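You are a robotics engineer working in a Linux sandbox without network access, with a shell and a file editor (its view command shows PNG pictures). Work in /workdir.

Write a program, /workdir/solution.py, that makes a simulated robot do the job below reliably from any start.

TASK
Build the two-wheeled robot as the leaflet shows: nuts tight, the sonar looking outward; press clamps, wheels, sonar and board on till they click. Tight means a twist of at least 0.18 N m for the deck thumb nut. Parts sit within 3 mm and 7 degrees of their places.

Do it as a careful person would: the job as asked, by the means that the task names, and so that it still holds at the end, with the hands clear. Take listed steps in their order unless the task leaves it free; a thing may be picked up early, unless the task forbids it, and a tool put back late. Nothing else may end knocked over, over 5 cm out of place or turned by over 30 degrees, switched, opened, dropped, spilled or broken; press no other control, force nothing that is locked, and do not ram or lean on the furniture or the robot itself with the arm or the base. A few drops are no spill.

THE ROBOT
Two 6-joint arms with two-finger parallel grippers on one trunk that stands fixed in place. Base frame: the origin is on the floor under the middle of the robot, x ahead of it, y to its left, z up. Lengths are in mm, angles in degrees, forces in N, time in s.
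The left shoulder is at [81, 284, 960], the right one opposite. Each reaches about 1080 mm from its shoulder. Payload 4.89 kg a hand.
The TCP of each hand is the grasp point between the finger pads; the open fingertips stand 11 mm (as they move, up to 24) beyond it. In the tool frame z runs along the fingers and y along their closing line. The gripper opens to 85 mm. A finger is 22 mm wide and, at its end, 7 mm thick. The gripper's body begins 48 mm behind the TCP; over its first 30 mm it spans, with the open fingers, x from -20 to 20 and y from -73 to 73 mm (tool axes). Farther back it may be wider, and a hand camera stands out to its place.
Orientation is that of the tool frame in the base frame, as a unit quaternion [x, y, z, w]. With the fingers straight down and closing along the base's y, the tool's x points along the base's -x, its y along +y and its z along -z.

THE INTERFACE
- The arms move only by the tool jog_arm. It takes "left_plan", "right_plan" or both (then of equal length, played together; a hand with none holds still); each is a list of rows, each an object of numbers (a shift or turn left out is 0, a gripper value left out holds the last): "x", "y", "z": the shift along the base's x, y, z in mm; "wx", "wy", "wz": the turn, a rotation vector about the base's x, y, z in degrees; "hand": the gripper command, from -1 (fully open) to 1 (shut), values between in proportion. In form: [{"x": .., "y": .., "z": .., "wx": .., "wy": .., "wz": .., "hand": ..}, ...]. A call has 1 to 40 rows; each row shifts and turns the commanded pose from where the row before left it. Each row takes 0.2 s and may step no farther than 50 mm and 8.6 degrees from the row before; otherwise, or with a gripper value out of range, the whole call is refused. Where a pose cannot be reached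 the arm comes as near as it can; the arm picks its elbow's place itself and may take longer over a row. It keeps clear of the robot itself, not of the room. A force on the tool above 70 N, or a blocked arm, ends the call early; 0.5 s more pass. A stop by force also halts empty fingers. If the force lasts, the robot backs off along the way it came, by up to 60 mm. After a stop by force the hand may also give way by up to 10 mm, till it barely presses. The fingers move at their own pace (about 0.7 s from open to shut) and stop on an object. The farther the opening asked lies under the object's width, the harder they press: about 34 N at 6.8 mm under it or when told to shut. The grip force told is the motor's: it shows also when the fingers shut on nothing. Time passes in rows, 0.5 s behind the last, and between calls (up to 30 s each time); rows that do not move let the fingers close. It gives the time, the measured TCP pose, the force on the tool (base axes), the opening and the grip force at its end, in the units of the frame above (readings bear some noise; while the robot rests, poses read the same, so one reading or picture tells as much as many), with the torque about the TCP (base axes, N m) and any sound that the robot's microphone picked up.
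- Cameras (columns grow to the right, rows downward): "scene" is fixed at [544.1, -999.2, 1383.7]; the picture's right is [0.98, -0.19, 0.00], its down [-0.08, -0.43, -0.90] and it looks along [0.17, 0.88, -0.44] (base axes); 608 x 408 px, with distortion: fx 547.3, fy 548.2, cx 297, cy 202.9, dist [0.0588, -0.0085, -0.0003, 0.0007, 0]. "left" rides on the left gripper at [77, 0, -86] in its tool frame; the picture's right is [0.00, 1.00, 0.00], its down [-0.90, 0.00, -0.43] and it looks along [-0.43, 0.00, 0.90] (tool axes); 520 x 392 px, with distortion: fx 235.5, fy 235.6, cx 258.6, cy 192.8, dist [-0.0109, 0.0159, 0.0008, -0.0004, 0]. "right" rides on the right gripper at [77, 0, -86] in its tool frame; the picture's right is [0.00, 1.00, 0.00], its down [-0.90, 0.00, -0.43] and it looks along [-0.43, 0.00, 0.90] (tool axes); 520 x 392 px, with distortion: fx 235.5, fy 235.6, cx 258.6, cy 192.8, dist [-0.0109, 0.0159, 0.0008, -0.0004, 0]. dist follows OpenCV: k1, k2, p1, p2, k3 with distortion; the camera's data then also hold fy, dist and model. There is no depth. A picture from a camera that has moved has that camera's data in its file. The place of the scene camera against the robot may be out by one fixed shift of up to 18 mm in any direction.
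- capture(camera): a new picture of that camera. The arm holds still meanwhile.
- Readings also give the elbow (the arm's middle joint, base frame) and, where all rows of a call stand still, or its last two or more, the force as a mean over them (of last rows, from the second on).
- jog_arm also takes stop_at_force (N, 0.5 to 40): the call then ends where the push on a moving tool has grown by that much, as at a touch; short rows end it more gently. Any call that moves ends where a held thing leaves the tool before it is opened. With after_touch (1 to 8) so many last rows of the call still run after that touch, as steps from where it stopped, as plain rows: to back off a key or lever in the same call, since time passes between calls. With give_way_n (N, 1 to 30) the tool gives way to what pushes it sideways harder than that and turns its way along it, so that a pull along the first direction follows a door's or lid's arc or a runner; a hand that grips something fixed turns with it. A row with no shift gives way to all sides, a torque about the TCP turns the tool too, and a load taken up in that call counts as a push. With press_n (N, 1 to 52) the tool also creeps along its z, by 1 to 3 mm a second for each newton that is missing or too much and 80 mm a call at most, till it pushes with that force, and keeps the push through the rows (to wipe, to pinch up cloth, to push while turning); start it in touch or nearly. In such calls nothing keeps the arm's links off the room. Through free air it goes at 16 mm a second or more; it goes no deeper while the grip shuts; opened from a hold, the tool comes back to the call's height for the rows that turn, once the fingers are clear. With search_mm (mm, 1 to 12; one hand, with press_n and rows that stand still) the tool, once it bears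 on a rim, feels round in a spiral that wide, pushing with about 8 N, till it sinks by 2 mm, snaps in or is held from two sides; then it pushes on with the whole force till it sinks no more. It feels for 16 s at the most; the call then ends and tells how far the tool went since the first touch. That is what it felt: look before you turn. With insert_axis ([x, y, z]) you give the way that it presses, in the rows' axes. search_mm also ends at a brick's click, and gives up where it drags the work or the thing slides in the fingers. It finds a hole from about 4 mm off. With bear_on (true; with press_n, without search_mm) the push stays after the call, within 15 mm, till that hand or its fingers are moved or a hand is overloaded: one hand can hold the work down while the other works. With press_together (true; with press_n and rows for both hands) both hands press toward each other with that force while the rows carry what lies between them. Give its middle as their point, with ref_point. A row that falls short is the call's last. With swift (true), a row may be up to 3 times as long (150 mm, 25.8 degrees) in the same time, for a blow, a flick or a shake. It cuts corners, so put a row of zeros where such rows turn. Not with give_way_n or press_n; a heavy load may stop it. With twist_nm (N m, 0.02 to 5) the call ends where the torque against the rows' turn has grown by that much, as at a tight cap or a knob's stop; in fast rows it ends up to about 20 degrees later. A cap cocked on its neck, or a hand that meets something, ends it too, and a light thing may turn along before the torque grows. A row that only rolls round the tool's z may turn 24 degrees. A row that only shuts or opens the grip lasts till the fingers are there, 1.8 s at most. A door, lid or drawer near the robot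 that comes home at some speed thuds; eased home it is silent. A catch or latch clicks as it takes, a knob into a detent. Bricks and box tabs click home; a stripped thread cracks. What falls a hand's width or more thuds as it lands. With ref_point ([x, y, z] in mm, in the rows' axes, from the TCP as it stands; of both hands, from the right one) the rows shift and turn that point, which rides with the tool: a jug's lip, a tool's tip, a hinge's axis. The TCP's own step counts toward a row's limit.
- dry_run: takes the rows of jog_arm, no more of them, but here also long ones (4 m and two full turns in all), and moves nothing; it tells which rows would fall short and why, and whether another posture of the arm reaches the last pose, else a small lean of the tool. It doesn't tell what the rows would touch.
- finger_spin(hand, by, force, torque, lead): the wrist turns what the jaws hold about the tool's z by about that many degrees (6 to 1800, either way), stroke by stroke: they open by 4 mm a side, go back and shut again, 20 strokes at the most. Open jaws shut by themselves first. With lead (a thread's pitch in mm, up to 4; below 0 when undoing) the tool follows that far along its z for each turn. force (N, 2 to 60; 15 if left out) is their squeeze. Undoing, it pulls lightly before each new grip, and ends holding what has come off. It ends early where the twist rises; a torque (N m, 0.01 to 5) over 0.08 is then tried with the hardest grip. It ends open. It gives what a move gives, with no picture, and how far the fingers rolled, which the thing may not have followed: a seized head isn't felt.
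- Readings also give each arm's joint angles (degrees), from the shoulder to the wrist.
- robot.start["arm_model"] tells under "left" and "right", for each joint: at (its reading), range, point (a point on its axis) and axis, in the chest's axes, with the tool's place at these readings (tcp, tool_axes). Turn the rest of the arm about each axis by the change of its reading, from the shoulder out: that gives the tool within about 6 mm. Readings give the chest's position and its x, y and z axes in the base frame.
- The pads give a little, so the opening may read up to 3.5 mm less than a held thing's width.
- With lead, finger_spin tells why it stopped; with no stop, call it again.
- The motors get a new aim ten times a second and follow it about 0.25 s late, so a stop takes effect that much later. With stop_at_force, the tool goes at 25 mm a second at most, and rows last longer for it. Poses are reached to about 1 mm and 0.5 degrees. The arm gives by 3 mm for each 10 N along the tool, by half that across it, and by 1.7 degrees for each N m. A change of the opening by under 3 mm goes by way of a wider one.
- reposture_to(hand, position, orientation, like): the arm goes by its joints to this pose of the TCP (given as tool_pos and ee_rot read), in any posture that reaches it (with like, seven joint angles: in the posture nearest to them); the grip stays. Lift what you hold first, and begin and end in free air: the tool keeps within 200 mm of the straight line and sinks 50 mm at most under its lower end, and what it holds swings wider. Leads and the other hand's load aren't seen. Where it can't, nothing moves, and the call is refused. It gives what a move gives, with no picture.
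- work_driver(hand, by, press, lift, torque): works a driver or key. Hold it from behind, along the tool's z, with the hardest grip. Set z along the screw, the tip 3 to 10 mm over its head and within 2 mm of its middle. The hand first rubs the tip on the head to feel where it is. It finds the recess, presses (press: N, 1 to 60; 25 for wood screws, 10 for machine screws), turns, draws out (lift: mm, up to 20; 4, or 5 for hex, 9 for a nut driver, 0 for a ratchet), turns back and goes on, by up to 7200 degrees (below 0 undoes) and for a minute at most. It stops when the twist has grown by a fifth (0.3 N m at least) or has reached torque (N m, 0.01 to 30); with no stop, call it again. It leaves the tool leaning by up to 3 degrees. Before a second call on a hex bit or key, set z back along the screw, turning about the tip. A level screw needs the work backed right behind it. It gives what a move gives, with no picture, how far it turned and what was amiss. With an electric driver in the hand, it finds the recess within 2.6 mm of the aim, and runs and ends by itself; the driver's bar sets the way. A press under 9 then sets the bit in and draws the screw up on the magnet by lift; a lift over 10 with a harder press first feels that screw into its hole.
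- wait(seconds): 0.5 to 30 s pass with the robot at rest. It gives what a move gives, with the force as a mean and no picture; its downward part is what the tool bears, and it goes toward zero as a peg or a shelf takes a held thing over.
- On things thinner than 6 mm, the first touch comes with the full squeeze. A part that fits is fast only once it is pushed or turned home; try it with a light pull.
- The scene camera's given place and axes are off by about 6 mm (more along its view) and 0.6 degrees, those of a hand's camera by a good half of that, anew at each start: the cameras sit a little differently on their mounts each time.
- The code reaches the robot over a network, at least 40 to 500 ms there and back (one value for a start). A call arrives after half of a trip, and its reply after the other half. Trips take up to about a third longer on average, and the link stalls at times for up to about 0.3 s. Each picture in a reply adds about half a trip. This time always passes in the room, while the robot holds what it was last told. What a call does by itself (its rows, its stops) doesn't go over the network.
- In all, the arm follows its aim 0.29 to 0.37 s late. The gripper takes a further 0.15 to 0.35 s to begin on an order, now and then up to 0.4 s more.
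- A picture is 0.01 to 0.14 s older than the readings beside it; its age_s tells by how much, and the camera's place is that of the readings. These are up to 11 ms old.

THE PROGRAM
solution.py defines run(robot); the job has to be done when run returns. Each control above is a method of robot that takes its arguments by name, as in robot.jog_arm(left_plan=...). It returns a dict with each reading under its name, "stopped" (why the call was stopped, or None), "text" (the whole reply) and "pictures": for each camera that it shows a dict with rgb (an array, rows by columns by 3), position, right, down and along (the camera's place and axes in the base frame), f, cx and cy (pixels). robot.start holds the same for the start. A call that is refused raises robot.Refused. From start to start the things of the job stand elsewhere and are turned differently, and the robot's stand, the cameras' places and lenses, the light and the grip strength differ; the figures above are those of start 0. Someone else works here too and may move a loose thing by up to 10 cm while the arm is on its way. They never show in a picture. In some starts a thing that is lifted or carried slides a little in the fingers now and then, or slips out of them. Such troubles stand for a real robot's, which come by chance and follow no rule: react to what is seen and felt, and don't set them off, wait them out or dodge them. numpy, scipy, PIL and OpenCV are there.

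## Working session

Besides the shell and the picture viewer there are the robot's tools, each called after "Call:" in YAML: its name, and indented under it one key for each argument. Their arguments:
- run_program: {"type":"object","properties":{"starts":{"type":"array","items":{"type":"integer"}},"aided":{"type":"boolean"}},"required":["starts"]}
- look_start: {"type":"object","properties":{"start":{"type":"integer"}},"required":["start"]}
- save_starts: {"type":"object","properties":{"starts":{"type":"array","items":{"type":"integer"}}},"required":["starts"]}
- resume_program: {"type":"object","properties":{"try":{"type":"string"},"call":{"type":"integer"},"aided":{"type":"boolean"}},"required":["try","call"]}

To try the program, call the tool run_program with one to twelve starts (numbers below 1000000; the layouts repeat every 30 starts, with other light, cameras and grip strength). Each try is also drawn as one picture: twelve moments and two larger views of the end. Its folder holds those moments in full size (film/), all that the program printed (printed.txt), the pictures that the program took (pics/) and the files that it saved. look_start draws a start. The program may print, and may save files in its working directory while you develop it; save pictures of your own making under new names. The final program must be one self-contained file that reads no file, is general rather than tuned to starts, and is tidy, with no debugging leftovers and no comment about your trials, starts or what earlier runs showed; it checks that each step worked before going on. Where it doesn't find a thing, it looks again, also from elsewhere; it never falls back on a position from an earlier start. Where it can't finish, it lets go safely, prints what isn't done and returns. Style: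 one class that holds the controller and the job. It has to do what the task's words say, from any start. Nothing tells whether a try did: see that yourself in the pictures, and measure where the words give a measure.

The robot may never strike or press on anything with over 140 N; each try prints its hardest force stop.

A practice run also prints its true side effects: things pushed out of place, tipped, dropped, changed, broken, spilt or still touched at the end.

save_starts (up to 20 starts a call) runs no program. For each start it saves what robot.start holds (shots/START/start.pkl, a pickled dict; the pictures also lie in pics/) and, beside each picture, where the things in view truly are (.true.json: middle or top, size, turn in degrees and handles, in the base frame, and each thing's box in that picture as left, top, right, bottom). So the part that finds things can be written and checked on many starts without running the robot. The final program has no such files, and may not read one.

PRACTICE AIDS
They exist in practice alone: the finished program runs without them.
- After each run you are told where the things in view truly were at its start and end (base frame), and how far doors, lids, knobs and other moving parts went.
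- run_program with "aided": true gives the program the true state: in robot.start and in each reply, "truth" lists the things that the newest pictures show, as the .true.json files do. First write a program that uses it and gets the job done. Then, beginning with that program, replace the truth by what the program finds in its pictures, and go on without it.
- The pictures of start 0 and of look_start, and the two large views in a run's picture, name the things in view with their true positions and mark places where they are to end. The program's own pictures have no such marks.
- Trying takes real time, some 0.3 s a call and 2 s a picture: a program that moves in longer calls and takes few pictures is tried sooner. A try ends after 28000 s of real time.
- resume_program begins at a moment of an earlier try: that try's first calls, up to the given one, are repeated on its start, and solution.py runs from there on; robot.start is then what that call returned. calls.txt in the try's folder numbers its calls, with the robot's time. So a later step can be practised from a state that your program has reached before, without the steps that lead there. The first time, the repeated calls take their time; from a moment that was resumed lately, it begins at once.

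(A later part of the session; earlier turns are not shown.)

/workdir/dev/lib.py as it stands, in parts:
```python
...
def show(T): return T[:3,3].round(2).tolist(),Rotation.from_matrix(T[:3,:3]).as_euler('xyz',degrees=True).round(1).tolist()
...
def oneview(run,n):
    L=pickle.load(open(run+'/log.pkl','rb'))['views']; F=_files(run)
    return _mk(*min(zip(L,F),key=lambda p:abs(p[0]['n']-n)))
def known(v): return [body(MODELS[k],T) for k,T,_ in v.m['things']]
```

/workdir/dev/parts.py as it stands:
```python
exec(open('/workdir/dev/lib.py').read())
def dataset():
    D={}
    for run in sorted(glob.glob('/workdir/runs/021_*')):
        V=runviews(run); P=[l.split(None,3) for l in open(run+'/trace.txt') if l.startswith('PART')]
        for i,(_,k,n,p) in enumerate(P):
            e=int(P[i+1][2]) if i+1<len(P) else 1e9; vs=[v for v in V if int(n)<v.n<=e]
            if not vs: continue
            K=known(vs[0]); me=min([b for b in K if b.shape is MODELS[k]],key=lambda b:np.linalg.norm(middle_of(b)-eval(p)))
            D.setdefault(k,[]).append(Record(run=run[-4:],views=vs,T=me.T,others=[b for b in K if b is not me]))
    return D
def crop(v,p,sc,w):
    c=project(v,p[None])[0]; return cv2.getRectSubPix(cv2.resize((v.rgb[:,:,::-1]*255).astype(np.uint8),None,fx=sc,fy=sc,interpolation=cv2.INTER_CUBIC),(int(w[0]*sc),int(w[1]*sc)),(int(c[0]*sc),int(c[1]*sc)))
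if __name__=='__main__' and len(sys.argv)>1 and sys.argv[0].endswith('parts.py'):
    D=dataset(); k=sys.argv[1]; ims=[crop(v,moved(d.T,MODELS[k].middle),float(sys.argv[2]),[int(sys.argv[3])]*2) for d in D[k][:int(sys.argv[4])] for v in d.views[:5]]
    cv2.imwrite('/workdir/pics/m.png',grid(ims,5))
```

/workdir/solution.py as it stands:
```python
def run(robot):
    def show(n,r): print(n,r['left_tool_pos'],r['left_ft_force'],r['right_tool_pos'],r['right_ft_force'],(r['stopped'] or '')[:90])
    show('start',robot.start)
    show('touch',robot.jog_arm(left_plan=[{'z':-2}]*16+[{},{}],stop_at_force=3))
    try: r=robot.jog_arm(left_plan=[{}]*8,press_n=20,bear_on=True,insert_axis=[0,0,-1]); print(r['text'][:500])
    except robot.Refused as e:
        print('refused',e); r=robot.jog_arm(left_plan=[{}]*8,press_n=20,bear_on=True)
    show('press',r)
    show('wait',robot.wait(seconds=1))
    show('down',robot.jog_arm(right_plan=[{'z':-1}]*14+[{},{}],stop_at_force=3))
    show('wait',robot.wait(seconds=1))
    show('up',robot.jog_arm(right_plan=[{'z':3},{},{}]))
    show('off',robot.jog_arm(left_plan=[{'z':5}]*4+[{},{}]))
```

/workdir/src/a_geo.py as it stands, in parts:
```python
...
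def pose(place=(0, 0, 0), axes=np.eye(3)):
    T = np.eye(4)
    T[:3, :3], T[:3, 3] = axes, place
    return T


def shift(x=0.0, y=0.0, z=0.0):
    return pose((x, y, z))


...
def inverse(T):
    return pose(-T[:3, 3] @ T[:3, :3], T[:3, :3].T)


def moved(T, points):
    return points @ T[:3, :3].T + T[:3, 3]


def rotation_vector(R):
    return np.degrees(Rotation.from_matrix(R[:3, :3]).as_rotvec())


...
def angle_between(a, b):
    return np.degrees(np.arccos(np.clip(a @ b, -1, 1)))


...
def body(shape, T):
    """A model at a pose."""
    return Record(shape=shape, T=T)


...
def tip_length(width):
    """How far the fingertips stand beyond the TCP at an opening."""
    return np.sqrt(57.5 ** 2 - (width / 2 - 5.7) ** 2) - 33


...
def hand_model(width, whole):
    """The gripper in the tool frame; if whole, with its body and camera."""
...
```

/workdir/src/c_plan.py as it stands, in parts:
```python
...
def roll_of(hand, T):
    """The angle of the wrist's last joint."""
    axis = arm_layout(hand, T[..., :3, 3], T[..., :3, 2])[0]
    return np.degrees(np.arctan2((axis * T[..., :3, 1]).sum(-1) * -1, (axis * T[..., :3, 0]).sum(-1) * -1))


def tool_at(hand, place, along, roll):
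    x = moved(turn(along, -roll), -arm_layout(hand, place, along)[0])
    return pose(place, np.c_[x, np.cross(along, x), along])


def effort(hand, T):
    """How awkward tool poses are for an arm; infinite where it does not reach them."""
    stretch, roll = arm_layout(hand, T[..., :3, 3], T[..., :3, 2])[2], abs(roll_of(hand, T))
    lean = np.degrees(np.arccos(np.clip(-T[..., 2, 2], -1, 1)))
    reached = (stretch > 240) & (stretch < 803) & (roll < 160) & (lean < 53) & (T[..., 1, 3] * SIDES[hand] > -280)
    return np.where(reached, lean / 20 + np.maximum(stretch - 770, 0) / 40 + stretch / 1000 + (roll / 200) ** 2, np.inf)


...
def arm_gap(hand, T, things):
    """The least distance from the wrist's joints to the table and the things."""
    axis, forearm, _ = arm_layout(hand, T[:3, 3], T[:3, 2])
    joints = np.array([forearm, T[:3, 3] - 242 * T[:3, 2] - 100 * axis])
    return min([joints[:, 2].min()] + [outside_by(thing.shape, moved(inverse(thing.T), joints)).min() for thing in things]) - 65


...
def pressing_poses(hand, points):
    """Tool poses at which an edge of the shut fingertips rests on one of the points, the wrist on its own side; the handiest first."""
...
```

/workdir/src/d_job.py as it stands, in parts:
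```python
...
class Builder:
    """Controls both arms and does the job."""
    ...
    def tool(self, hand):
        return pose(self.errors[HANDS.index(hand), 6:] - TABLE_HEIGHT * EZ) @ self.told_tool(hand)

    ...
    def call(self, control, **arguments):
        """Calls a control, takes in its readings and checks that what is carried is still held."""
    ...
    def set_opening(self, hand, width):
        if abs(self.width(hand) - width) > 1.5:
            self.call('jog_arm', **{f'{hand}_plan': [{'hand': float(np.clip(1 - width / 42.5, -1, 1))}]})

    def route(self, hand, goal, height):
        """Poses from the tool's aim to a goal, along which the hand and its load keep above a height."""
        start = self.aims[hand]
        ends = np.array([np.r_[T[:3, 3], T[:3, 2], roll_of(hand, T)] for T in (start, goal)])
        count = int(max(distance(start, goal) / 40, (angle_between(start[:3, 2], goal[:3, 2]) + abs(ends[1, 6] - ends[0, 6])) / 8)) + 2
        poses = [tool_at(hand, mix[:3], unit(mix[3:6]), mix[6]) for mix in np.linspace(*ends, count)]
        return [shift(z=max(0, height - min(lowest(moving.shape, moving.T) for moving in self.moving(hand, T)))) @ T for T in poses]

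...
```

```bash
cd /workdir && sed -n '331,$p' src/d_job.py; cat dev/hook.py dev/mk.sh dev/sum.py dev/ed.py
```

```text
            self.rise(hand, 30)
            raise Setback('the fingers met something on their way down')
        opening = self.width(hand)
        self.set_opening(hand, -5)
        if not max(width - 4.5, width / 3) < self.width(hand) < width + 2.5:
            self.let_go(hand, opening)
            raise Setback('the fingers did not close on the part')

    def let_go(self, hand, opening):
        self.load = None if self.load and self.load.hand == hand else self.load
        self.set_opening(hand, opening)
        self.rise(hand, 35)

    def pick(self, part, plan, views):
        """Grips a part as planned; tells whether it was still there."""
        hand, grip = plan.hand, plan.grip
        self.travel(hand, shift(z=35) @ plan.pick.T)
        before = part.T
        if not self.refine(part, views + [self.look(hand)]) or distance(part.T, before) > 2.5:
            return False
        part.T = part.T @ part.kind.likes[plan.pick.like]
        self.set_opening(hand, plan.pick.opening)
        self.close_on(hand, part.T @ grip.T, grip.width)
        hold = inverse(grip.T)
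        hold[[0, 2], 3] = (inverse(self.tool(hand)) @ part.T)[[0, 2], 3]
        hold = hold @ inverse(part.kind.likes[plan.put.like])
        self.load = Record(hand=hand, part=part, hold=hold, width=grip.width, opening=plan.put.opening, origin=self.tool(hand) @ hold)
        self.jog(hand, [shift(z=25) @ self.aims[hand]], 10)
        return True

    def tool_for(self, target):
        """Where the tool must be for its load to be at a target."""
        return target @ inverse(self.load.hold)

    def put_down(self, target):
        load = self.load
        self.travel(load.hand, shift(z=16) @ self.tool_for(target))
        self.feel(load.hand, shift(z=-4) @ self.tool_for(target), 2.5)
        self.let_go(load.hand, load.opening)

    def fetch(self, part, target=None):
        """Picks a part up with a grip that suits its target, by way of a free spot if need be.
        With no target, it is only moved to a free spot."""
        for _ in range(7):
            plan = target is not None and plan_move(part, target, self.others(part))
            views = self.inspect(part, plan.hand if plan else nearer_hand(middle_of(part)))
            others, spot = self.others(part), None
            plan = target is not None and plan_move(part, target, others)
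            if not plan:
                spots = itertools.islice(free_spots(part, self.middle, others + [self.zone(), self.zone(self.work_place)]), 12)
                spot, plan = plan_stopover(part, target, list(spots), others)
            if not plan:
                raise Setback(f'the {part.kind.name} cannot be gripped')
            if self.pick(part, plan, views):
                if spot is not None:
                    self.put_down(spot)
                if spot is None or target is None:
                    return
        raise Setback(f'the {part.kind.name} could not be picked up')

    # ------------------------------------------------------------ building

    def in_the_way(self, T):
        return [part for part in self.loose_parts() if gap(part.shape, shift(z=3) @ part.T, [self.zone(T)], 1) <= 0]

    def choose_work_place(self):
        """A pose for the chassis between the trays, its front toward the robot, in good reach and with few parts in the way."""
        def cost(T):
            cramped = gap(MODELS['work zone'], shift(z=4) @ T, self.fixtures, 1) <= 0 or T[0, 3] - self.middle[0] > 15 or abs(heading(T)) < 160
            return (len(self.in_the_way(T)) + 0.8 * (T is not self.chassis.T) + 10 * cramped + max(0, T[0, 3] - 700) / 45
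                    + max(0, 600 - T[0, 3]) / 80 + abs(T[1, 3] - self.middle[1]) / 100)
        places = [pose(self.middle + (x, y, 0)) @ turn(EZ, 180) for x in range(-115, 11, 12) for y in (-12, 0, 12)]
        return min([self.chassis.T, *places], key=cost)

    def prepare(self):
        """Puts the chassis where both hands can work on it, with no loose part close by."""
        self.work_place = self.choose_work_place()
        for part in self.in_the_way(self.work_place):
            self.fetch(part)
        if distance(self.chassis.T, self.work_place) > 12 or abs(heading(inverse(self.chassis.T) @ self.work_place)) > 10:
            self.fetch(self.chassis, self.work_place)
            self.put_down(self.work_place)
            self.inspect(self.chassis, nearer_hand(self.middle))

    def steady(self, hand, points, busy):
        """Holds the chassis down with the shut fingertips at one of its points, clear of the poses that the other hand will take."""
        fingers, things = hand_model(0, True), self.others()
        for room, T in itertools.product((35, 20, 8), pressing_poses(hand, moved(self.chassis.T, np.array(points, float)))):
            if (all(gap(fingers, shift(z=z) @ T, busy, room) >= room for z in (0, 30)) and gap(fingers, shift(z=5) @ T, things, 4) >= 4
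                    and arm_gap(hand, T, things + busy) > 20):
                break
        else:
            raise Setback('the chassis cannot be held')
        before = self.chassis.T
        self.set_opening(hand, 0)
        self.travel(hand, shift(z=25) @ T)
        if not self.follow_chassis([self.look(hand)]):
            raise Setback('the chassis has moved')
        T, self.holder = self.chassis.T @ inverse(before) @ T, hand
        self.move(hand, shift(z=7) @ T)
        if abs(self.feel(hand, shift(z=-4) @ T, 2) - 4) > 3:
            raise Setback('the fingers did not find the chassis')
        self.jog(hand, [shift(z=-4.5) @ self.aims[hand]], 1.5)

    def stop_steadying(self):
        if self.holder:
            hand, self.holder = self.holder, None
            self.aims[hand] = shift(z=-4) @ self.tool(hand)
            self.rise(hand, 35)

    def press(self, hand, way):
        """Pushes harder step by step, till the part clicks."""
        for _ in range(14):
            if self.clicked or -way @ self.readings[f'{hand}_ft_force'] > 22:
                break
            self.jog(hand, [pose(way) @ self.aims[hand]])
        return self.clicked

    def insert(self, step):
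        """Brings the carried part before its seat, lines it up by the camera and pushes it home."""
        hand, helper = self.load.hand, other_hand(self.load.hand)
        sideways = np.array([EX, np.cross(EX, step.way)])

        def before_seat(ahead, offset=(0, 0)):
            return self.tool_for(self.chassis.T @ pose(offset @ sideways - ahead * step.way) @ step.seat)

        def line_up():
            views = [self.look(hand), self.look(helper)]
            if not self.holder:
                self.refine_hold(views)
            if not self.follow_chassis(views):
                raise Setback('the chassis has moved')

        self.travel(hand, shift(z=8) @ before_seat(step.rim + 8))
        busy = [body(hand_model(round(self.load.opening), True), T) for T in (before_seat(0), shift(z=35) @ before_seat(0), self.tool(hand))]
        self.watch(helper, busy)
        if step.kind.name == 'wheel':
            line_up()
            self.steady(helper, [(-35, -8 * np.sign(step.seat[1, 3]), 32)], busy)
        self.clicked = False
        for offset in RETRY_OFFSETS:
            line_up()
            self.move(hand, before_seat(step.rim + 3.5, offset))
            short = self.feel(hand, before_seat(-2, offset), 1.5 + step.rim / 20) - 2
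            if self.clicked or short < step.caught and (not step.clicks or self.press(hand, self.chassis.T[:3, :3] @ step.way)):
                return
            self.jog(hand, [before_seat(step.rim + 3.5, offset)], 6)
        raise Setback(f'the {step.kind.name} does not go in')

    def check_seated(self, part, hand):
        """Checks by the camera that a part lies in its seat."""
        views = [self.look(hand), self.look(other_hand(hand))]
        for roll in (-60, 60, None):
            if self.follow_chassis(views):
                others = self.others(part)
                T = fit(part.shape, part.T, views, (1, 1, 1, 2, 2, 2), others)
                error = inverse(part.T) @ T
                if (agreement(part.shape, T, views, others) > BELIEVABLE and np.linalg.norm(error[:3, 3]) < 2.2
                        and np.linalg.norm(rotation_vector(error)) < 5):
                    return
            if roll is not None:
                views += self.look_at(hand, middle_of(part), roll, 95)
        part.seat = None
        raise Setback(f'the {part.kind.name} does not lie in its seat')

    def mount(self, step):
        target = self.chassis.T @ step.seat
        choice = [part for part in self.loose_parts() if part.kind is step.kind]
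        if not choice:
            raise Setback(f'no {step.kind.name} was found')
        twins = [other for other in self.steps if other.kind is step.kind and other.part is None and other is not step]
        part = min(choice, key=lambda part: distance(part.T, target) - sum(distance(part.T, self.chassis.T @ twin.seat) for twin in twins))
        self.fetch(part, target)
        hand = self.load.hand
        self.insert(step)
        self.let_go(hand, self.load.opening)
        self.stop_steadying()
        part.seat = step.seat
        self.set_chassis(self.chassis.T)
        if not step.clicks:
            self.check_seated(part, hand)
        step.part = part

    def tighten(self, nut):
        """Spins a nut down its stud till it is tight, while the other hand holds the chassis."""
        def over_nut(hand, roll=0):
            return tool_at(hand, nut.T[:3, 3] + EZ * (tip_length(25.6) - 1.5), -EZ, roll)

        hand = min(HANDS, key=lambda hand: effort(hand, over_nut(hand)))
        corners = [(-62 if nut.seat[0, 3] > 0 else 50, 39 * side, 12) for side in (-1, 1)]
        self.steady(other_hand(hand), corners, [body(hand_model(40, True), shift(z=-6) @ over_nut(hand, roll)) for roll in range(0, 360, 30)])
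        self.set_opening(hand, 60)
        self.travel(hand, shift(z=30) @ over_nut(hand))
        if not self.follow_chassis([self.look(hand)]):
            raise Setback('the chassis has moved')
        self.set_opening(hand, 38)
        self.close_on(hand, over_nut(hand), 25.6)
        for _ in range(4):
            reason = self.call('finger_spin', hand=hand, by=1080, lead=1, torque=TIGHT)['stopped'] or ''
            if reason:
                break
        self.let_go(hand, 40)
        self.stop_steadying()
        twists = [float(number) for number in re.findall(r'([\d.]+) N m', reason)] + [TIGHT] * ('torque asked' in reason)
        if max(twists, default=0) < 0.2:
            raise Setback('the nut is not tight')
        nut.seat = shift(*nut.seat[:2, 3], 56)
        self.set_chassis(self.chassis.T)
        self.check_seated(nut, hand)

    def do_step(self, step):
        if step.part is None:
            self.mount(step)
        if step.kind.name == 'nut':
            self.tighten(step.part)
        step.done = True

    def free_hands(self):
        """Puts what is carried back where it lay, and lets go of the chassis."""
        if self.load:
            self.put_down(self.load.origin)
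        self.stop_steadying()

    def persist(self, action, *arguments):
        """Does something, and after a setback puts things in order and does it again."""
        for attempt in range(6):
            try:
                self.free_hands()
                if attempt and self.chassis:
                    self.inspect(self.chassis, nearer_hand(middle_of(self.chassis)))
                return action(*arguments)
            except Setback as setback:
                print(f'Setback: {setback}.')
        raise Setback('too many setbacks')

    def build(self):
        try:
            self.persist(self.survey)
            self.persist(self.prepare)
            for step in self.steps:
                self.persist(self.do_step, step)
        except Setback:
            print('Not done:', ', '.join(step.kind.name for step in self.steps if not step.done))
        for hand in HANDS:
            self.park(hand)


def run(robot):
    Builder(robot).build()


# ---- development harness
import pickle, time, traceback
LOG = {'views': [], 'events': []}
_OUT = open('trace.txt', 'w')
def _p(*a): print(*a, file=_OUT, flush=True)
def _s(T): return '[%.1f %.1f %.1f|%.1f %.1f %.1f]' % (*T[:3, 3], *Rotation.from_matrix(T[:3, :3]).as_euler('xyz', degrees=True))
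def _d(T): return '[%.2f %.2f %.2f|%.1f %.1f %.1f]' % (*T[:3, 3], *rotation_vector(T))
_NAMES = {'battery': 'pack', 'sonar': 'head'}
_search = search
def search(kind, views, *a):
    t = time.process_time(); f = _search(kind, views, *a); _p('  search', kind.name, len(views), f and ('%.2f' % f.merit, _s(f.T)), '%.0fs' % (time.process_time() - t)); return f
import warnings; warnings.simplefilter('ignore')
class Dev(Builder):
    n = 0; truth = {}
    def call(self, control, **a):
        self.n += 1; r = None
        try:
            r = Builder.call(self, control, **a); return r
        finally:
            R = self.readings
            if R.get('stopped') and (control != 'jog_arm' or 'force' not in R['stopped'] or 'stop_at_force' not in a): _p('   #%d stopped' % self.n, R['stopped'][:200], R.get('fingers rolled', ''))
            if r and r.get('heard'): _p('   #%d heard' % self.n, r['heard'])
    def look(self, hand):
        v = Builder.look(self, hand); v.n = self.n
        LOG['views'].append(dict(n=self.n, hand=hand, tool=v.told_tool, width=self.width(hand), errors=self.errors.copy(), truth=self.readings.get('truth'),
            things=[(next(k for k, m in MODELS.items() if m is t.shape), t.T.copy(), getattr(t, 'seat', None) is not None) for t in self.others()],
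            load=self.load and (self.load.part.kind.name, self.load.hold.copy()), other=(self.tool(other_hand(hand)), self.width(other_hand(hand)))))
        return v
    def tr(self, part):
        m = middle_of(part); L = [np.array(t['centre']) - (0, 0, 740) - m for t in self.readings.get('truth') or [] if t['name'].endswith(_NAMES.get(part.kind.name, part.kind.name))]
        return 'truth%s' % min(L, key=np.linalg.norm).round(1).tolist() if L else ''
    def survey(self):
        Builder.survey(self); _p('t%.0f survey' % self.readings['t'], self.errors.round(1).tolist(), self.middle.round())
        for p in self.parts: _p('   ', p.kind.name, _s(p.T))
    def refine(self, part, views):
        T = part.T; ok = Builder.refine(self, part, views)
        if part is not self.chassis: _p('  #%d refine' % self.n, part.kind.name, ok, _s(part.T), 'd%.1f' % distance(T, part.T), ['%.2f' % agreement(part.shape, part.T, [v], self.others(part)) for v in views], self.tr(part))
        return ok
    def follow_chassis(self, views):
        T = self.chassis.T; ok = Builder.follow_chassis(self, views)
        _p('  #%d chassis' % self.n, ok, _d(inverse(T) @ self.chassis.T), '%.2f' % agreement(self.chassis.shape, self.chassis.T, views, self.others(self.chassis)), self.tr(self.chassis)); return ok
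    def refine_hold(self, views):
        H = self.load.hold; m = self.load.part.shape.middle; Builder.refine_hold(self, views); G = self.load.hold
        _p('  #%d hold' % self.n, (moved(G, m) - moved(H, m)).round(2).tolist(), rotation_vector(G @ inverse(H)).round(1).tolist(), ['%.2f' % agreement(self.load.part.shape, self.load.part.T, [v], self.others(self.load.part)) for v in views], self.tr(self.load.part))
    def pick(self, part, plan, views):
        lean = lambda T: angle_between(T[:3, 2], -EZ)
        _p('  #%d pick' % self.n, part.kind.name, plan.hand, 'w%.0f g%.1f cost%.1f lean %.0f>%.0f roll %.0f>%.0f open %.0f>%.0f' % (plan.grip.width, plan.grip.cost, plan.cost, lean(plan.pick.T), lean(plan.put.T), roll_of(plan.hand, plan.pick.T), roll_of(plan.hand, plan.put.T), plan.pick.opening, plan.put.opening))
        r = Builder.pick(self, part, plan, views)
        if r and part is self.chassis: _p('  weight', self.readings[plan.hand + '_ft_force'])
        return r
    def put_down(self, target):
        _p('  #%d put' % self.n, _s(target)); Builder.put_down(self, target)
    def feel(self, hand, goal, stride):
        r = Builder.feel(self, hand, goal, stride)
        if self.readings['stopped'] or self.load: _p('  #%d feel %.1f' % (self.n, r), (self.tool(hand) - goal)[:3, 3].round(1).tolist(), self.readings[hand + '_ft_force'], self.readings[hand + '_wrist_torque'], bool(self.readings['stopped']), self.width(hand))
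        return r
    def press(self, hand, way):
        n = self.n; T = self.tool(hand); r = Builder.press(self, hand, way); _p('  #%d press' % self.n, r, self.n - n, '%.1f' % distance(T, self.tool(hand)), self.readings[hand + '_ft_force']); return r
    def steady(self, hand, *a):
        Builder.steady(self, hand, *a); _p('  #%d steady' % self.n, hand, _s(inverse(self.chassis.T) @ self.tool(hand)), self.readings[hand + '_ft_force'])
    def stop_steadying(self):
        if self.holder: _p('  #%d unsteady' % self.n, self.readings[self.holder + '_ft_force'])
        Builder.stop_steadying(self)
    def persist(self, action, *a):
        def wrapped(*a):
            _p('t%.0f #%d' % (self.readings['t'], self.n), action.__name__, a[0].kind.name if a else '')
            try: return action(*a)
            except Setback as e: _p('  #%d SETBACK' % self.n, e); raise
        if STOP and (a[0].kind.name if a else action.__name__) == STOP: raise Setback('stop')
        return Builder.persist(self, wrapped, *a)
def run(robot):
    t0 = time.time(); d = Dev(robot)
    try: d.build()
    except Exception: _p(traceback.format_exc()); print(traceback.format_exc()[-600:])
    _p('end t%.0f calls %d pics %d real %.0f cpu %.0f' % (d.readings['t'], d.n, len(LOG['views']), time.time() - t0, time.process_time()))
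    pickle.dump(LOG, open('log.pkl', 'wb'))
#!/bin/bash
# mk.sh [STOP|final]
cd /workdir
if [ "$1" = final ]; then cat src/[a-d]_*.py > solution.py; else (cat src/[a-d]_*.py dev/hook.py; echo "STOP = '$1'") > solution.py; fi
python -c "import ast;ast.parse(open('solution.py').read())"; wc -l solution.py
import sys,glob,re
for run in sorted(glob.glob('/workdir/runs/*'+sys.argv[1]+'*')):
    out=[]
    for l in open(run+'/trace.txt'):
        w=l.split()
        if 'do_step' in l or l.strip().endswith('prepare'): out.append('| %s%s'%(w[-1][:4],w[1]))
        elif 'SETBACK' in l: out.append('!!'+' '.join(w[2:])[:34].replace('the ','')+w[0])
        elif ' pick ' in l:
            m=re.search(r'lean (\d+)>(\d+)',l); out.append('P'+w[3][0]+(':'+w[2][:3] if not any(w[2][:4] in o for o in [x for x in out if x[0]=='|'][-1:]) else '')+('' if max(int(m[1]),int(m[2]))<6 else '%s>%s'%(m[1],m[2]))+('' if w[5]=='g0.0' else w[5]))
        elif ' put ' in l: out.append('put')
        elif ' hold ' in l and not re.search(r'hold \[-?0.0, -?0.0, -?0.0\]',l):
            v=[float(x) for x in re.findall(r'-?\d+\.\d+',l)]; d=sum(x*x for x in v[:3])**.5; r=sum(x*x for x in v[3:6])**.5
            if d>1.2 or r>3: out.append('h%.0f/%.0f'%(d,r))
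        elif ' feel ' in l: out.append('%.0f'%(float(w[2])-2))
        elif ' press ' in l: out.append('pr'+w[2][0])
        elif 'heard' in l: out.append(w[-1].upper())
        elif ' steady ' in l: out.append('st')
        elif 'search' in l and out: out.append('s'+('-' if 'None' in l else re.search(r"'0(\.\d\d)",l)[1]))
        elif 'stopped' in l: out.append('['+' '.join(w[2:])[:60]+']')
        elif l.startswith('end'): out.append('|'+l.strip())
        elif 'Error' in l: out.append(l.strip())
    s=' '.join(out); s=re.sub(r'((?:\| \w{3,4})#\d+ [^|]*!![^|#]*#\d+ )(?:\| \w{3,4}#\d+ [^|]*!![^|#]*#\d+ ){3,}',r'\1(…) ',s) if len(sys.argv)<3 else s
    print(run.split('/')[-1],s)
def sub(f,a,b):
    f='/workdir/'+f; s=open(f).read(); assert s.count(a)==1,(f,a,s.count(a)); open(f,'w').write(s.replace(a,b))
def between(f,a,b,new):
    f='/workdir/'+f; s=open(f).read(); i=s.index(a); j=s.index(b,i); open(f,'w').write(s[:i]+new+s[j:])
A,B,C,D='src/a_geo.py','src/b_vis.py','src/c_plan.py','src/d_job.py'
```

```bash
cd /workdir && ls runs | tail -8; python dev/sum.py 023_ x; cat dev/lib.py dev/held.py dev/tr.sh; tail -40 runs/023_start1029/trace.txt
```

```text
022_start1022
022_start1026
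022_start1029
023_start1021
023_start1022
023_start1026
023_start1029
024_start1029
023_start1021 | prep#74 Pl:dec put 2 Pr:cha put 2 | batt#128 Pl !!right hand has no free way#144 put 2 | batt#160 Pl !!right hand has no free way#179 put 2 | batt#194 Pl !!right hand has no free way#211 put 2 | batt#225 Pl !!right hand has no free way#247 put 2 | batt#262 Pl !!right hand has no free way#280 put 2 | batt#291 Pl !!right hand has no free way#309 |end t654 calls 312 pics 58 real 541 cpu 68
023_start1022 | prep#68 Pl:nut put 2 Pl:cha put 2 | batt#110 Pl h1/0 1 | moto#134 Pr 1 | moto#161 Pl 4 h1/3 1 | clam#192 Prg0.9 SNAP 0 | clam#219 Plg0.9 SNAP 1 | whee#246 Pr 1 st 8 14 -0 prF !!chassis has moved#303 put 2 s.57 | whee#323 Pr [stopped in row 3 (left hand): the held thing left the tool; ] !!left arm was stopped: stopped #346 put 2 | whee#362 Pr 0 st SNAP 0 | whee#401 Pl 3 st SNAP -1 | sona#441 Pr40>50 6 !!chassis has moved#470 put 3 | sona#483 Pr40>50 h3/14 10 10 10 10 9 9 10 10 9 9 9 10 9 -0 prF !!sonar does not go in#583 put 4 | sona#598 Pr40>50 6 5 SNAP prT | pill#637 Pl 0 | pill#667 Pr -1 | deck#692 Pl [stopped in row 8 (left hand): the held thing left the tool; ] !!deck slipped out of finger#708 | deck#715 s.88 Pl 0 | nut#743 Pl 0 !!chassis cannot be held#767 | nut#773 !!chassis cannot be held#773 | nut#777 !!chassis cannot be held#777 | nut#781 !!chassis cannot be held#781 | nut#785 !!chassis cannot be held#785 | nut#789 !!chassis cannot be held#789 |end t1572 calls 791 pics 198 real 1525 cpu 128
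023_start1026 | prep#72 Pr:cha put 2 | batt#98 Pl !!right hand has no free way#116 put 2 | batt#127 Pl !!right hand has no free way#145 put 2 | batt#154 Pl !!right hand has no free way#172 put 2 | batt#182 Pl !!right hand has no free way#198 put 2 | batt#209 Pl !!right hand has no free way#225 put 2 | batt#235 Pl !!right hand has no free way#251 |end t566 calls 254 pics 55 real 479 cpu 65
023_start1029 | prep#56 Pr:cha put 7 | batt#78 Pl10>10 0 | moto#104 Pr 6 1 | moto#133 Pl 1 | clam#159 Pr9>0g0.9 SNAP 0 | clam#185 Plg0.9 h1/1 SNAP -0 | whee#207 Pr 1 st 10 13 13 -2 prF !!chassis has moved#269 put 2 s.53 | whee#287 Pr 1 st 7 14 13 14 12 14 14 13 14 7 14 -2 prF !!chassis has moved#391 put 2 s.52 | whee#410 Pr 1 st SNAP -0 | whee#442 Pl 1 st !!left arm fell short#477 put 2 | whee#491 Pl 1 st !!left arm fell short#522 put -2 | whee#534 s.92 Pl38>50g0.9 2 st 13 14 14 14 14 14 14 14 14 14 14 !!left arm fell short#642 put 1 | whee#658 s.91 Pl38>50g0.9 !!left arm fell short#679 put 6 | whee#691 Pl38>50g0.9 h1/4 2 st 13 15 13 15 14 14 13 15 14 14 14 14 14 14 !!wheel does not go in#806 put 1 | whee#820 Pl37>50g0.9 h1/5 2 st 12 7 14 14 13 15 7 14 15 -2 prF !!chassis has moved#921 |end t1602 calls 925 pics 249 real 1772 cpu 126
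import sys,json,glob,pickle,time
exec(''.join(open(f).read() for f in sorted(glob.glob('/workdir/src/[a-c]_*.py'))))
def load(f,width=85,mount=np.zeros(6),bias=np.zeros(3)):
    c=json.load(open(f+'.json')); c['rgb']=cv2.imread(f+'.png')[:,:,::-1]
    v=make_view(c,c.get('hand') or 'right',pose(c['tcp'],np.array(c['R'])),c.get('width',width)); v.c=c; v.name=f
    place(v,mount,bias); return v
def place(v,mount,bias):
    S=pose(bias-EZ*TABLE_HEIGHT); v.camera=S@v.told@twist(mount); v.tool=S@v.told_tool
def overlay(v,items,sc=3,crop=None,fingers=False,block=()):
    im=cv2.resize((v.rgb[:,:,::-1]*255).astype(np.uint8),None,fx=sc,fy=sc,interpolation=cv2.INTER_CUBIC); U=[]
    for k,b0 in enumerate(items):
        sh,T=b0.shape,b0.T
        i,sil=visible_edges(v,sh,T,[b for j,b in enumerate(items) if j!=k]+list(block)); uv=project(v,moved(T,sh.points[i])); U.append(project(v,moved(T,sh.middle[None])))
        for p,q in zip((uv+.5)*sc-.5,sil): cv2.circle(im,(int(round(p[0])),int(round(p[1]))),1 if sc>1.5 else 0,(0,255,0) if q else (255,255,0),-1)
    if fingers:
        for V,_ in v.fingers.solids:
            cv2.polylines(im,[cv2.convexHull(((project(v,moved(v.tool,V))+.5)*sc).astype(np.int32))],True,(255,0,255),1)
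    if crop:
        c=U[0][0]; im=cv2.getRectSubPix(im,(int(crop[0]*sc),int(crop[1]*sc)),(int(c[0]*sc),int(c[1]*sc)))
    return im
def grid(ims,cols):
    ims=list(ims)+[np.zeros_like(ims[0])]*(-len(ims)%cols)
    return np.vstack([np.hstack(ims[i:i+cols]) for i in range(0,len(ims),cols)])
def show(T): return T[:3,3].round(2).tolist(),Rotation.from_matrix(T[:3,:3]).as_euler('xyz',degrees=True).round(1).tolist()
KIND={'chassis':'chassis','motor':'motor','pillar':'pillar','pack':'battery','deck':'deck','clamp':'clamp','wheel':'wheel','nut':'nut','board':'board','head':'sonar','tray':'tray','leaflet':'leaflet'}
def truths(views):
    th={}
    for v in views:
        for t in v.c.get('truth',[]):
            k=KIND.get(t['name'].split()[-1]); 
            if k: th[(k,tuple(t['centre']))]=t
    return [(k,t) for (k,_),t in th.items()]
def survey(run):
    V=[]
    for f in sorted(glob.glob(f'{run}/[sc][lr]*.png')):
        v=load(f[:-4]); v.hand='left' if f.split('/')[-1][1]=='l' else 'right'; v.survey=f.split('/')[-1][0]=='s'; V.append(v)
    return V
def from_truth(k,t):
    c=np.array(t['centre'])-[0,0,740]; y=t['yaw']
    if k=='tray': k='left tray' if 'first' in t['name'] else 'right tray'; return k,shift(*c[:2])@turn(EZ,y+90)
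    R={'chassis':turn(EZ,y-90),'deck':turn(EZ,y+90),'board':turn(EZ,y+90),'clamp':turn(EZ,y+90),'battery':turn(EZ,y+90),'sonar':turn(EZ,y-90)@turn(EY,90),'leaflet':turn(EZ,y+90)}.get(k,np.eye(4))
    return k,pose(c)@R@pose(-MODELS[k].middle)

def _files(run): return sorted((f[:-4] for f in glob.glob(run+'/pics/*.png') if not f.split('/')[-1].startswith('000')),key=lambda f:int(f.split('/')[-1].split('_')[0]))
def _mk(m,f,cal=True):
    c=json.load(open(f+'.json')); c['rgb']=cv2.imread(f+'.png')[:,:,::-1]; c['truth']=m['truth'] or []
    v=make_view(c,m['hand'],m['tool'],m['width']); v.other_hand=[body(hand_model(round(m['other'][1]),True),m['other'][0])]; v.c=c; v.m=m; v.n=m['n']; v.name=f; aim(v,(m['errors'] if cal else np.zeros((2,9)))[HANDS.index(v.hand)]); return v
def runviews(run,cal=True,count=None):
    L=pickle.load(open(run+'/log.pkl','rb'))['views']; F=_files(run); assert len(L)==len(F),(len(L),len(F))
    return [_mk(m,f,cal) for m,f in list(zip(L,F))[:count]]
def oneview(run,n):
    L=pickle.load(open(run+'/log.pkl','rb'))['views']; F=_files(run)
    return _mk(*min(zip(L,F),key=lambda p:abs(p[0]['n']-n)))
def known(v): return [body(MODELS[k],T) for k,T,_ in v.m['things']]
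# held.py scale WxH run:n ... : overlay of the load, plain and marked
exec(open('/workdir/dev/parts.py').read().split("if __name__")[0])
sc=float(sys.argv[1]); w=[int(v) for v in sys.argv[2].split('x')]; ims=[]
for a in sys.argv[3:]:
    r,n=a.split(':'); v=oneview(glob.glob('/workdir/runs/*'+r+'*')[-1],int(n)); k,H=v.m['load']; K=known(v)
    b=min([b for b in K if b.shape is MODELS[k]],key=lambda b:np.linalg.norm(middle_of(b)-v.tool[:3,3]))
    oh=body(hand_model(round(v.m['other'][1]),True),v.m['other'][0])
    im=overlay(v,[b],sc,w,fingers=True,block=[oh]+[c for c in K if c is not b]); cv2.putText(im,a,(3,12),0,.45,(255,0,255),1); ims.append(im)
cv2.imwrite('/workdir/pics/m.png',grid(ims,int(1600//(w[0]*sc))))
#!/bin/bash
# tr.sh run [from] [to]
f=$(ls -d /workdir/runs/*$1* | tail -1); sed -n '/survey \[/,$p' $f/trace.txt | grep -v '^    [a-z]' | sed "s/'//g; s/, / /g; s/^  //" | sed -n "${2:-1},${3:-999}p" | cut -c1-170
  #801 chassis True [-0.21 -0.10 0.00|0.0 0.0 -0.1] 0.61 truth[-0.5, -0.8, -0.0]
  #805 feel 15.8 [0.9, 15.7, 1.9] [0.5, -1.0, 1.3] [0.0, -0.04, 0.03] True 51.5
  #806 SETBACK the wheel does not go in
  #806 put [670.0 188.1 13.9|87.1 3.3 -130.4]
  #808 feel 3.0 [0.6, 1.3, 3.0] [0.3, 0.0, 0.9] [0.02, -0.02, 0.02] True 51.5
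  #810 unsteady [0.3, 0.5, 0.1]
  #820 chassis True [-0.16 0.11 -0.00|0.0 -0.0 0.2] 0.69 truth[-0.7, -0.7, -0.0]
t1447 #820 do_step wheel
  #826 refine wheel True [662.9 194.1 14.3|88.9 5.1 -114.0] d9.3 ['0.88', '0.90'] truth[0.1, -0.1, -0.3]
  #826 pick wheel left w52 g0.9 cost6.5 lean 37>50 roll -52>93 open 68>62
  #828 refine wheel True [662.8 194.2 14.6|87.8 4.9 -113.1] d0.3 ['0.89', '0.89', '0.89'] truth[0.2, -0.2, -0.6]
  #840 hold [-0.16, 0.58, 0.34] [0.3, 4.7, -0.1] ['0.72', '0.76'] truth[0.5, 0.2, -0.3]
  #840 chassis True [0.70 0.31 -0.00|0.0 0.0 -0.1] 0.71 truth[0.0, -0.4, 0.0]
  #843 chassis True [-0.67 -0.56 0.00|-0.0 -0.0 -0.1] 0.63 truth[-0.7, -0.9, -0.0]
  #845 feel 3.6 [0.5, 0.4, 3.6] [0.9, -0.3, 0.3] [-0.06, -0.01, -0.02] True 0.0
  #846 steady right [-41.0 4.0 57.4|-179.9 10.1 33.1] [-2.8, -0.4, 9.8]
  #848 chassis True [0.05 0.10 0.00|-0.0 -0.0 0.1] 0.64 truth[0.4, -0.8, -0.0]
  #852 feel 13.5 [2.7, 13.3, 1.3] [0.3, 0.8, -0.5] [0.01, -0.02, 0.02] True 51.5
  #855 chassis True [-0.05 -0.11 -0.00|0.0 0.0 -0.1] 0.57 truth[0.3, 0.1, -0.0]
  #857 feel 9.1 [1.1, 9.0, 0.9] [0.1, -1.5, 0.4] [-0.05, -0.04, -0.01] True 51.5
  #860 chassis True [-0.07 1.50 -0.00|0.0 0.0 0.2] 0.56 truth[0.3, -0.4, -0.0]
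  #862 feel 15.5 [0.4, 15.5, 0.2] [1.0, -2.7, 3.0] [-0.11, 0.0, 0.01] True 51.5
  #865 chassis True [-0.24 -0.03 0.00|-0.0 -0.0 0.0] 0.63 truth[0.1, -0.5, -0.0]
  #869 feel 16.4 [1.1, 16.3, 2.0] [0.1, -1.1, 1.2] [-0.07, 0.03, 0.05] True 51.5
  #872 chassis True [0.12 -0.07 0.00|0.0 0.0 -0.0] 0.59 truth[0.2, -0.5, -0.0]
  #874 feel 14.7 [1.2, 14.6, 0.9] [-0.3, -3.1, 2.8] [-0.19, 0.02, -0.05] True 51.5
  #877 chassis True [0.06 0.02 -0.00|0.0 0.0 -0.0] 0.60 truth[0.3, -0.5, -0.0]
  #880 feel 16.6 [1.0, 16.5, 1.1] [0.4, 0.1, 0.2] [-0.01, 0.01, 0.05] True 51.5
  #883 chassis True [-0.05 0.03 0.00|-0.0 -0.0 0.1] 0.62 truth[0.2, -0.5, -0.0]
  #885 feel 8.8 [0.4, 8.8, -0.2] [0.8, -1.1, 0.3] [-0.06, 0.01, -0.02] True 51.5
  #888 chassis True [-0.09 3.59 -0.00|0.0 -0.0 0.2] 0.62 truth[0.3, 0.1, -0.0]
  #892 feel 15.7 [0.5, 15.6, 2.0] [0.7, -2.7, 1.2] [-0.08, -0.04, 0.01] True 51.5
  #895 chassis True [0.01 -0.08 0.00|-0.0 -0.0 0.1] 0.61 truth[0.3, 0.0, -0.0]
  #899 feel 16.8 [1.5, 16.7, 1.9] [0.7, -0.5, 1.0] [-0.06, -0.01, -0.02] True 51.5
  #902 chassis True [-0.05 -0.01 0.00|0.0 0.0 -0.0] 0.59 truth[0.3, 0.0, -0.0]
  #904 feel 0.1 [-0.4, 0.1, -0.9] [1.0, 1.3, 0.6] [0.02, -0.01, -0.04] False 51.5
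  #918 press False 14 13.9 [0.6, 1.8, 1.3]
  #921 chassis False [0.00 0.00 0.00|0.0 0.0 0.0] 0.10 truth[1.3, -24.0, -0.0]
  #921 SETBACK the chassis has moved
end t1602 calls 925 pics 249 real 1772 cpu 126
```

View /workdir/start0/pics/000_scene.png

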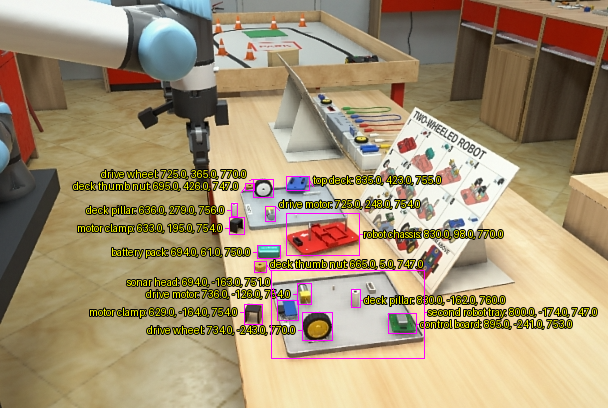

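```bash
cd /workdir && cat > dev/x9.py <<'EOF'
exec(open('/workdir/dev/lib.py').read())
v=oneview('/workdir/runs/023_start1022',790); K=known(v)
for (k,T,s) in v.m['things']: print(k,show(T),s)
ch=[b for b in K if b.shape is MODELS['chassis']][0]
nut=[b for b,(k,T,s) in zip(K,v.m['things']) if k=='nut' and s][0]
def over_nut(hand, roll=0): return tool_at(hand, nut.T[:3, 3] + EZ * (tip_length(25.6) - 1.5), -EZ, roll)
hand = min(HANDS, key=lambda hand: effort(hand, over_nut(hand))); oh=HANDS[1-HANDS.index(hand)]
busy=[body(hand_model(40, True), shift(z=-6) @ over_nut(hand, roll)) for roll in range(0, 360, 30)]
fingers=hand_model(0,True)
for pts in ([(-62,39,12),(-62,-39,12)],[(-45,0,49),(-14,0,49)],[(-60,20,49),(-60,-20,49)],[(-70,40,12),(-70,-40,12)],[(-45,42,12),(-45,-42,12)]):
    P=pressing_poses(oh,moved(ch.T,np.array(pts,float))); R=[]
    for T in P:
        R.append((min(gap(fingers,shift(z=z)@T,busy,50) for z in (0,30)),gap(fingers,shift(z=5)@T,K,6),arm_gap(oh,T,K+busy),angle_between(T[:3,2],-EZ)))
    R=np.array(R); ok=(R[:,1]>=3)&(R[:,2]>20)
    print(pts,len(P),R.max(0).round(1),(R[:,0]>8).sum(),(R[:,1]>=4).sum(),(R[:,2]>20).sum(),R[ok][np.argsort(-R[ok][:,0])][:3].round(1).tolist())
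EOF
OMP_NUM_THREADS=1 python dev/x9.py; grep -n "steady" runs/022_*/trace.txt | tail; git -C /workdir log --oneline 2>/dev/null | head -3
```

```text
left tray ([639.09, 245.04, -0.0], [0.0, -0.0, 0.0]) False
right tray ([618.21, -217.8, 0.0], [0.0, -0.0, -2.3]) False
next place ([642.35, 237.83, -0.0], [0.0, 0.0, 0.0]) False
leaflet ([814.39, -24.59, -0.0], [0.0, 0.0, 0.2]) False
chassis ([606.1, 18.35, 0.0], [-0.0, -0.0, 179.2]) False
deck ([620.1, 18.16, 44.0], [-0.0, -0.0, 179.2]) True
battery ([641.1, 17.88, 22.0], [-0.0, -0.0, 179.2]) True
board ([707.11, -272.49, 3.91], [-0.1, -0.1, 158.9]) False
sonar ([537.91, 19.28, 36.0], [-0.0, -0.0, 179.2]) True
wheel ([605.32, -39.64, 26.2], [-0.0, -0.0, 179.2]) True
wheel ([606.89, 76.35, 26.2], [0.0, 0.0, -0.8]) True
motor ([605.67, -13.65, 26.0], [-0.0, -0.0, 179.2]) True
motor ([606.54, 50.35, 26.0], [0.0, 0.0, -0.8]) True
clamp ([605.75, -7.65, 26.3], [-0.0, -0.0, 179.2]) True
clamp ([606.46, 44.35, 26.3], [0.0, 0.0, -0.8]) True
nut ([570.11, 18.84, 62.0], [-0.0, -0.0, 179.2]) True
nut ([492.35, 91.86, 7.19], [0.3, -0.1, 0.2]) False
pillar ([670.1, 17.48, 28.0], [-0.0, -0.0, 179.2]) True
pillar ([570.11, 18.84, 28.0], [-0.0, -0.0, 179.2]) True
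[(-62, 39, 12), (-62, -39, 12)] 198 [12.   4.5 42.6 40. ] 3 4 31 [[8.2, 3.8, 42.2, 40.0], [8.2, 3.8, 42.2, 40.0], [6.8, 4.4, 42.6, 40.0]]
[(-45, 0, 49), (-14, 0, 49)] 203 [-1.2  5.  57.3 40. ] 0 47 37 [[-2.5, 4.0, 31.8, 30.0], [-3.3, 4.9, 22.4, 40.0], [-4.0, 4.9, 22.4, 40.0]]
[(-60, 20, 49), (-60, -20, 49)] 199 [10.3  5.  60.4 40. ] 1 124 38 [[10.3, 4.6, 49.6, 40.0], [-0.4, 4.8, 24.8, 30.0], [-1.5, 4.3, 47.8, 40.0]]
[(-70, 40, 12), (-70, -40, 12)] 199 [12.   4.3 49.  40. ] 4 11 35 [[12.0, 4.0, 49.0, 40.0], [12.0, 4.0, 49.0, 40.0], [8.1, 4.3, 41.3, 40.0]]
[(-45, 42, 12), (-45, -42, 12)] 199 [ 6.1  3.9 44.4 40. ] 0 0 28 [[-1.1, 3.7, 44.4, 40.0]]
runs/022_start1022/trace.txt:394:  #1026 steady left [-1.1 -68.0 33.7|179.9 49.9 -90.0] 51.5
runs/022_start1022/trace.txt:401:  #1052 steady left [-0.8 -68.1 33.6|179.8 50.1 -90.0] 51.5
runs/022_start1022/trace.txt:408:  #1081 steady left [0.5 -67.6 34.8|-179.9 50.2 -89.8] 51.6
runs/022_start1022/trace.txt:416:  #1111 steady left [1.0 -69.5 34.7|-179.7 50.0 -89.7] 51.6
runs/022_start1029/trace.txt:101:  #268 steady left [-0.3 -36.1 52.4|180.0 30.0 -89.9] 28.4
runs/022_start1029/trace.txt:115:  #301 steady left [0.2 -36.6 52.7|-179.8 30.1 -90.0] 28.4
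runs/022_start1029/trace.txt:136:  #341 steady right [0.0 61.9 37.9|180.0 19.9 89.9] 51.4
runs/022_start1029/trace.txt:343:  #764 steady right [0.4 68.1 34.8|179.9 50.1 89.8] 51.7
runs/022_start1029/trace.txt:351:  #792 steady right [0.9 67.2 33.9|-179.9 49.9 90.0] 51.7
runs/022_start1029/trace.txt:358:  #816 steady right [0.0 64.9 37.4|179.9 30.0 89.7] 52.0
```

```bash
cd /workdir && grep -n "#4[4-9][0-9]" runs/023_start1029/trace.txt | cut -c1-200; sed -n '470,480p' runs/023_start1029/calls.txt | cut -c1-300; cat > dev/x9.py <<'EOF'
exec(open('/workdir/dev/lib.py').read())
for n in (472,474,476):
    v=oneview('/workdir/runs/023_start1029',n); print(v.n,v.hand,show(v.tool),v.m['width'],show(v.m['other'][0]),v.m['other'][1], roll_of(v.hand,v.tool))
    print(gap(hand_model(round(v.m['width']),True),v.tool,[body(hand_model(round(v.m['other'][1]),True),v.m['other'][0])],200))
EOF
OMP_NUM_THREADS=1 python dev/x9.py; grep -l dry_run dev/*.py
```

```text
165:t826 #442 do_step wheel
166:  #451 refine wheel True [675.0 215.2 30.6|0.0 0.0 -0.1] d0.5 ['0.82', '0.86'] truth[-0.0, -0.2, -0.6]
167:  #451 pick wheel left w52 g0.0 cost1.5 lean 0>0 roll -84>-72 open 68>62
168:  #453 refine wheel True [675.3 215.1 30.3|0.0 0.0 -0.1] d0.4 ['0.83', '0.83', '0.81'] truth[-0.3, -0.1, -0.3]
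169:  #466 hold [0.0, 0.0, 0.0] [0.0, 0.0, 0.0] ['0.62', '0.67'] truth[-0.5, 0.1, -0.2]
170:  #466 chassis True [-0.72 0.02 0.00|-0.0 -0.0 -0.1] 0.75 truth[-0.7, -0.1, -0.0]
171:  #469 chassis True [0.24 -0.28 -0.00|0.0 0.0 0.0] 0.67 truth[-0.4, -0.4, -0.0]
172:  #471 feel 2.7 [-0.0, 0.0, 2.7] [0.0, 0.1, 0.6] [-0.03, -0.03, 0.0] True 0.0
173:  #472 steady right [-40.8 17.0 53.2|139.8 0.0 33.3] [-3.1, 0.1, 11.2]
174:  #474 chassis True [0.00 -0.08 0.00|-0.0 -0.0 -0.1] 0.67 truth[-0.4, -0.5, -0.0]
175:  #477 SETBACK the left arm fell short
176:  #477 put [675.3 215.1 30.3|-0.3 -0.2 0.0]
177:  #480 feel 4.5 [0.4, -0.3, 4.5] [1.4, 1.0, 1.2] [-0.03, -0.01, 0.01] True 51.6
178:  #482 unsteady [0.8, -0.4, -0.2]
179:  #491 chassis True [0.05 -0.13 -0.00|0.0 -0.0 0.1] 0.70 truth[-0.4, -0.6, -0.0]
180:t920 #491 do_step wheel
181:  #497 refine wheel True [674.8 215.0 30.3|0.0 0.0 -0.2] d1.1 ['0.84', '0.87'] truth[0.2, 0.0, -0.3]
182:  #497 pick wheel left w52 g0.0 cost1.5 lean 0>0 roll -84>-72 open 68>62
183:  #499 refine wheel True [675.0 214.9 30.3|0.0 0.0 -0.1] d0.2 ['0.84', '0.84', '0.82'] truth[0.0, 0.1, -0.3]
470 881.7 s jog_arm
471 883.6 s jog_arm
472 885.5 s jog_arm
473 885.6 s capture
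474 885.7 s capture
475 887.3 s jog_arm
476 888.7 s jog_arm
477 890.0 s jog_arm
478 892.8 s jog_arm
479 894.1 s jog_arm
480 896.5 s jog_arm
473 left ([731.45, 39.86, 49.27], [179.8, 0.1, 87.2]) 51.6 ([767.35, -54.66, 53.19], [139.8, 0.0, -149.6]) 0.0 -73.23997173378598
21.774464
474 right ([767.35, -54.66, 53.19], [139.8, 0.0, -149.6]) 0.0 ([731.45, 39.86, 49.27], [179.8, 0.1, 87.2]) 51.6 29.618898027312703
21.774464
474 right ([767.35, -54.66, 53.19], [139.8, 0.0, -149.6]) 0.0 ([731.45, 39.86, 49.27], [179.8, 0.1, 87.2]) 51.6 29.618898027312703
21.774464
```

```bash
cd /workdir && cat src/[a-d]_*.py > solution.py && cat >> solution.py <<'EOF'

def run(robot):
    b=Builder(robot)
    E=lambda p,e: pose(p,Rotation.from_euler('xyz',e,degrees=True).as_matrix())
    L=E([731.45, 39.86, 49.27+150], [179.8, 0.1, 87.2]); R=E([767.35, -54.66, 53.19+150], [139.8, 0.0, -149.6])
    def row(h,T):
        A=b.tool(h); return dict(zip(('x','y','z','wx','wy','wz'),np.r_[T[:3,3]-A[:3,3],rotation_vector(T@inverse(A))].tolist()))
    b.set_opening('right',0); b.set_opening('left',52)
    b.jog('right',b.route('right',shift(y=-100)@R,0)); b.jog('left',b.route('left',L,0))
    r=robot.dry_run(left_plan=[row('left',L),{'z':-8},{'z':-8},{'y':-5}],right_plan=[row('right',R),{},{},{}]); print({k:v for k,v in r.items() if k!='pictures'})
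    b.jog('right',[R]); print(b.readings['text'])
    b.jog('left',[shift(0,-5,-20)@L]); print(b.readings['text'])
    b.jog('left',[shift(0,-25,-20)@L]); print(b.readings['text'])
    r=robot.dry_run(left_plan=[{'y':-5}]*3); print(r['text'])
    r=robot.dry_run(left_plan=[{'y':50}]); print(r['text'])
    b.jog('left',[shift(0,200,0)@L])
    for by in (100,200):
        try:
            t=b.readings['t']; b.call('finger_spin',hand='left',by=by,lead=1,torque=.25); print(by,b.readings['t']-t,roll_of('left',L),roll_of('left',b.tool('left')),b.readings['text'][:300])
        except Setback as e: print(e)
EOF
```

```text
(no output)
```

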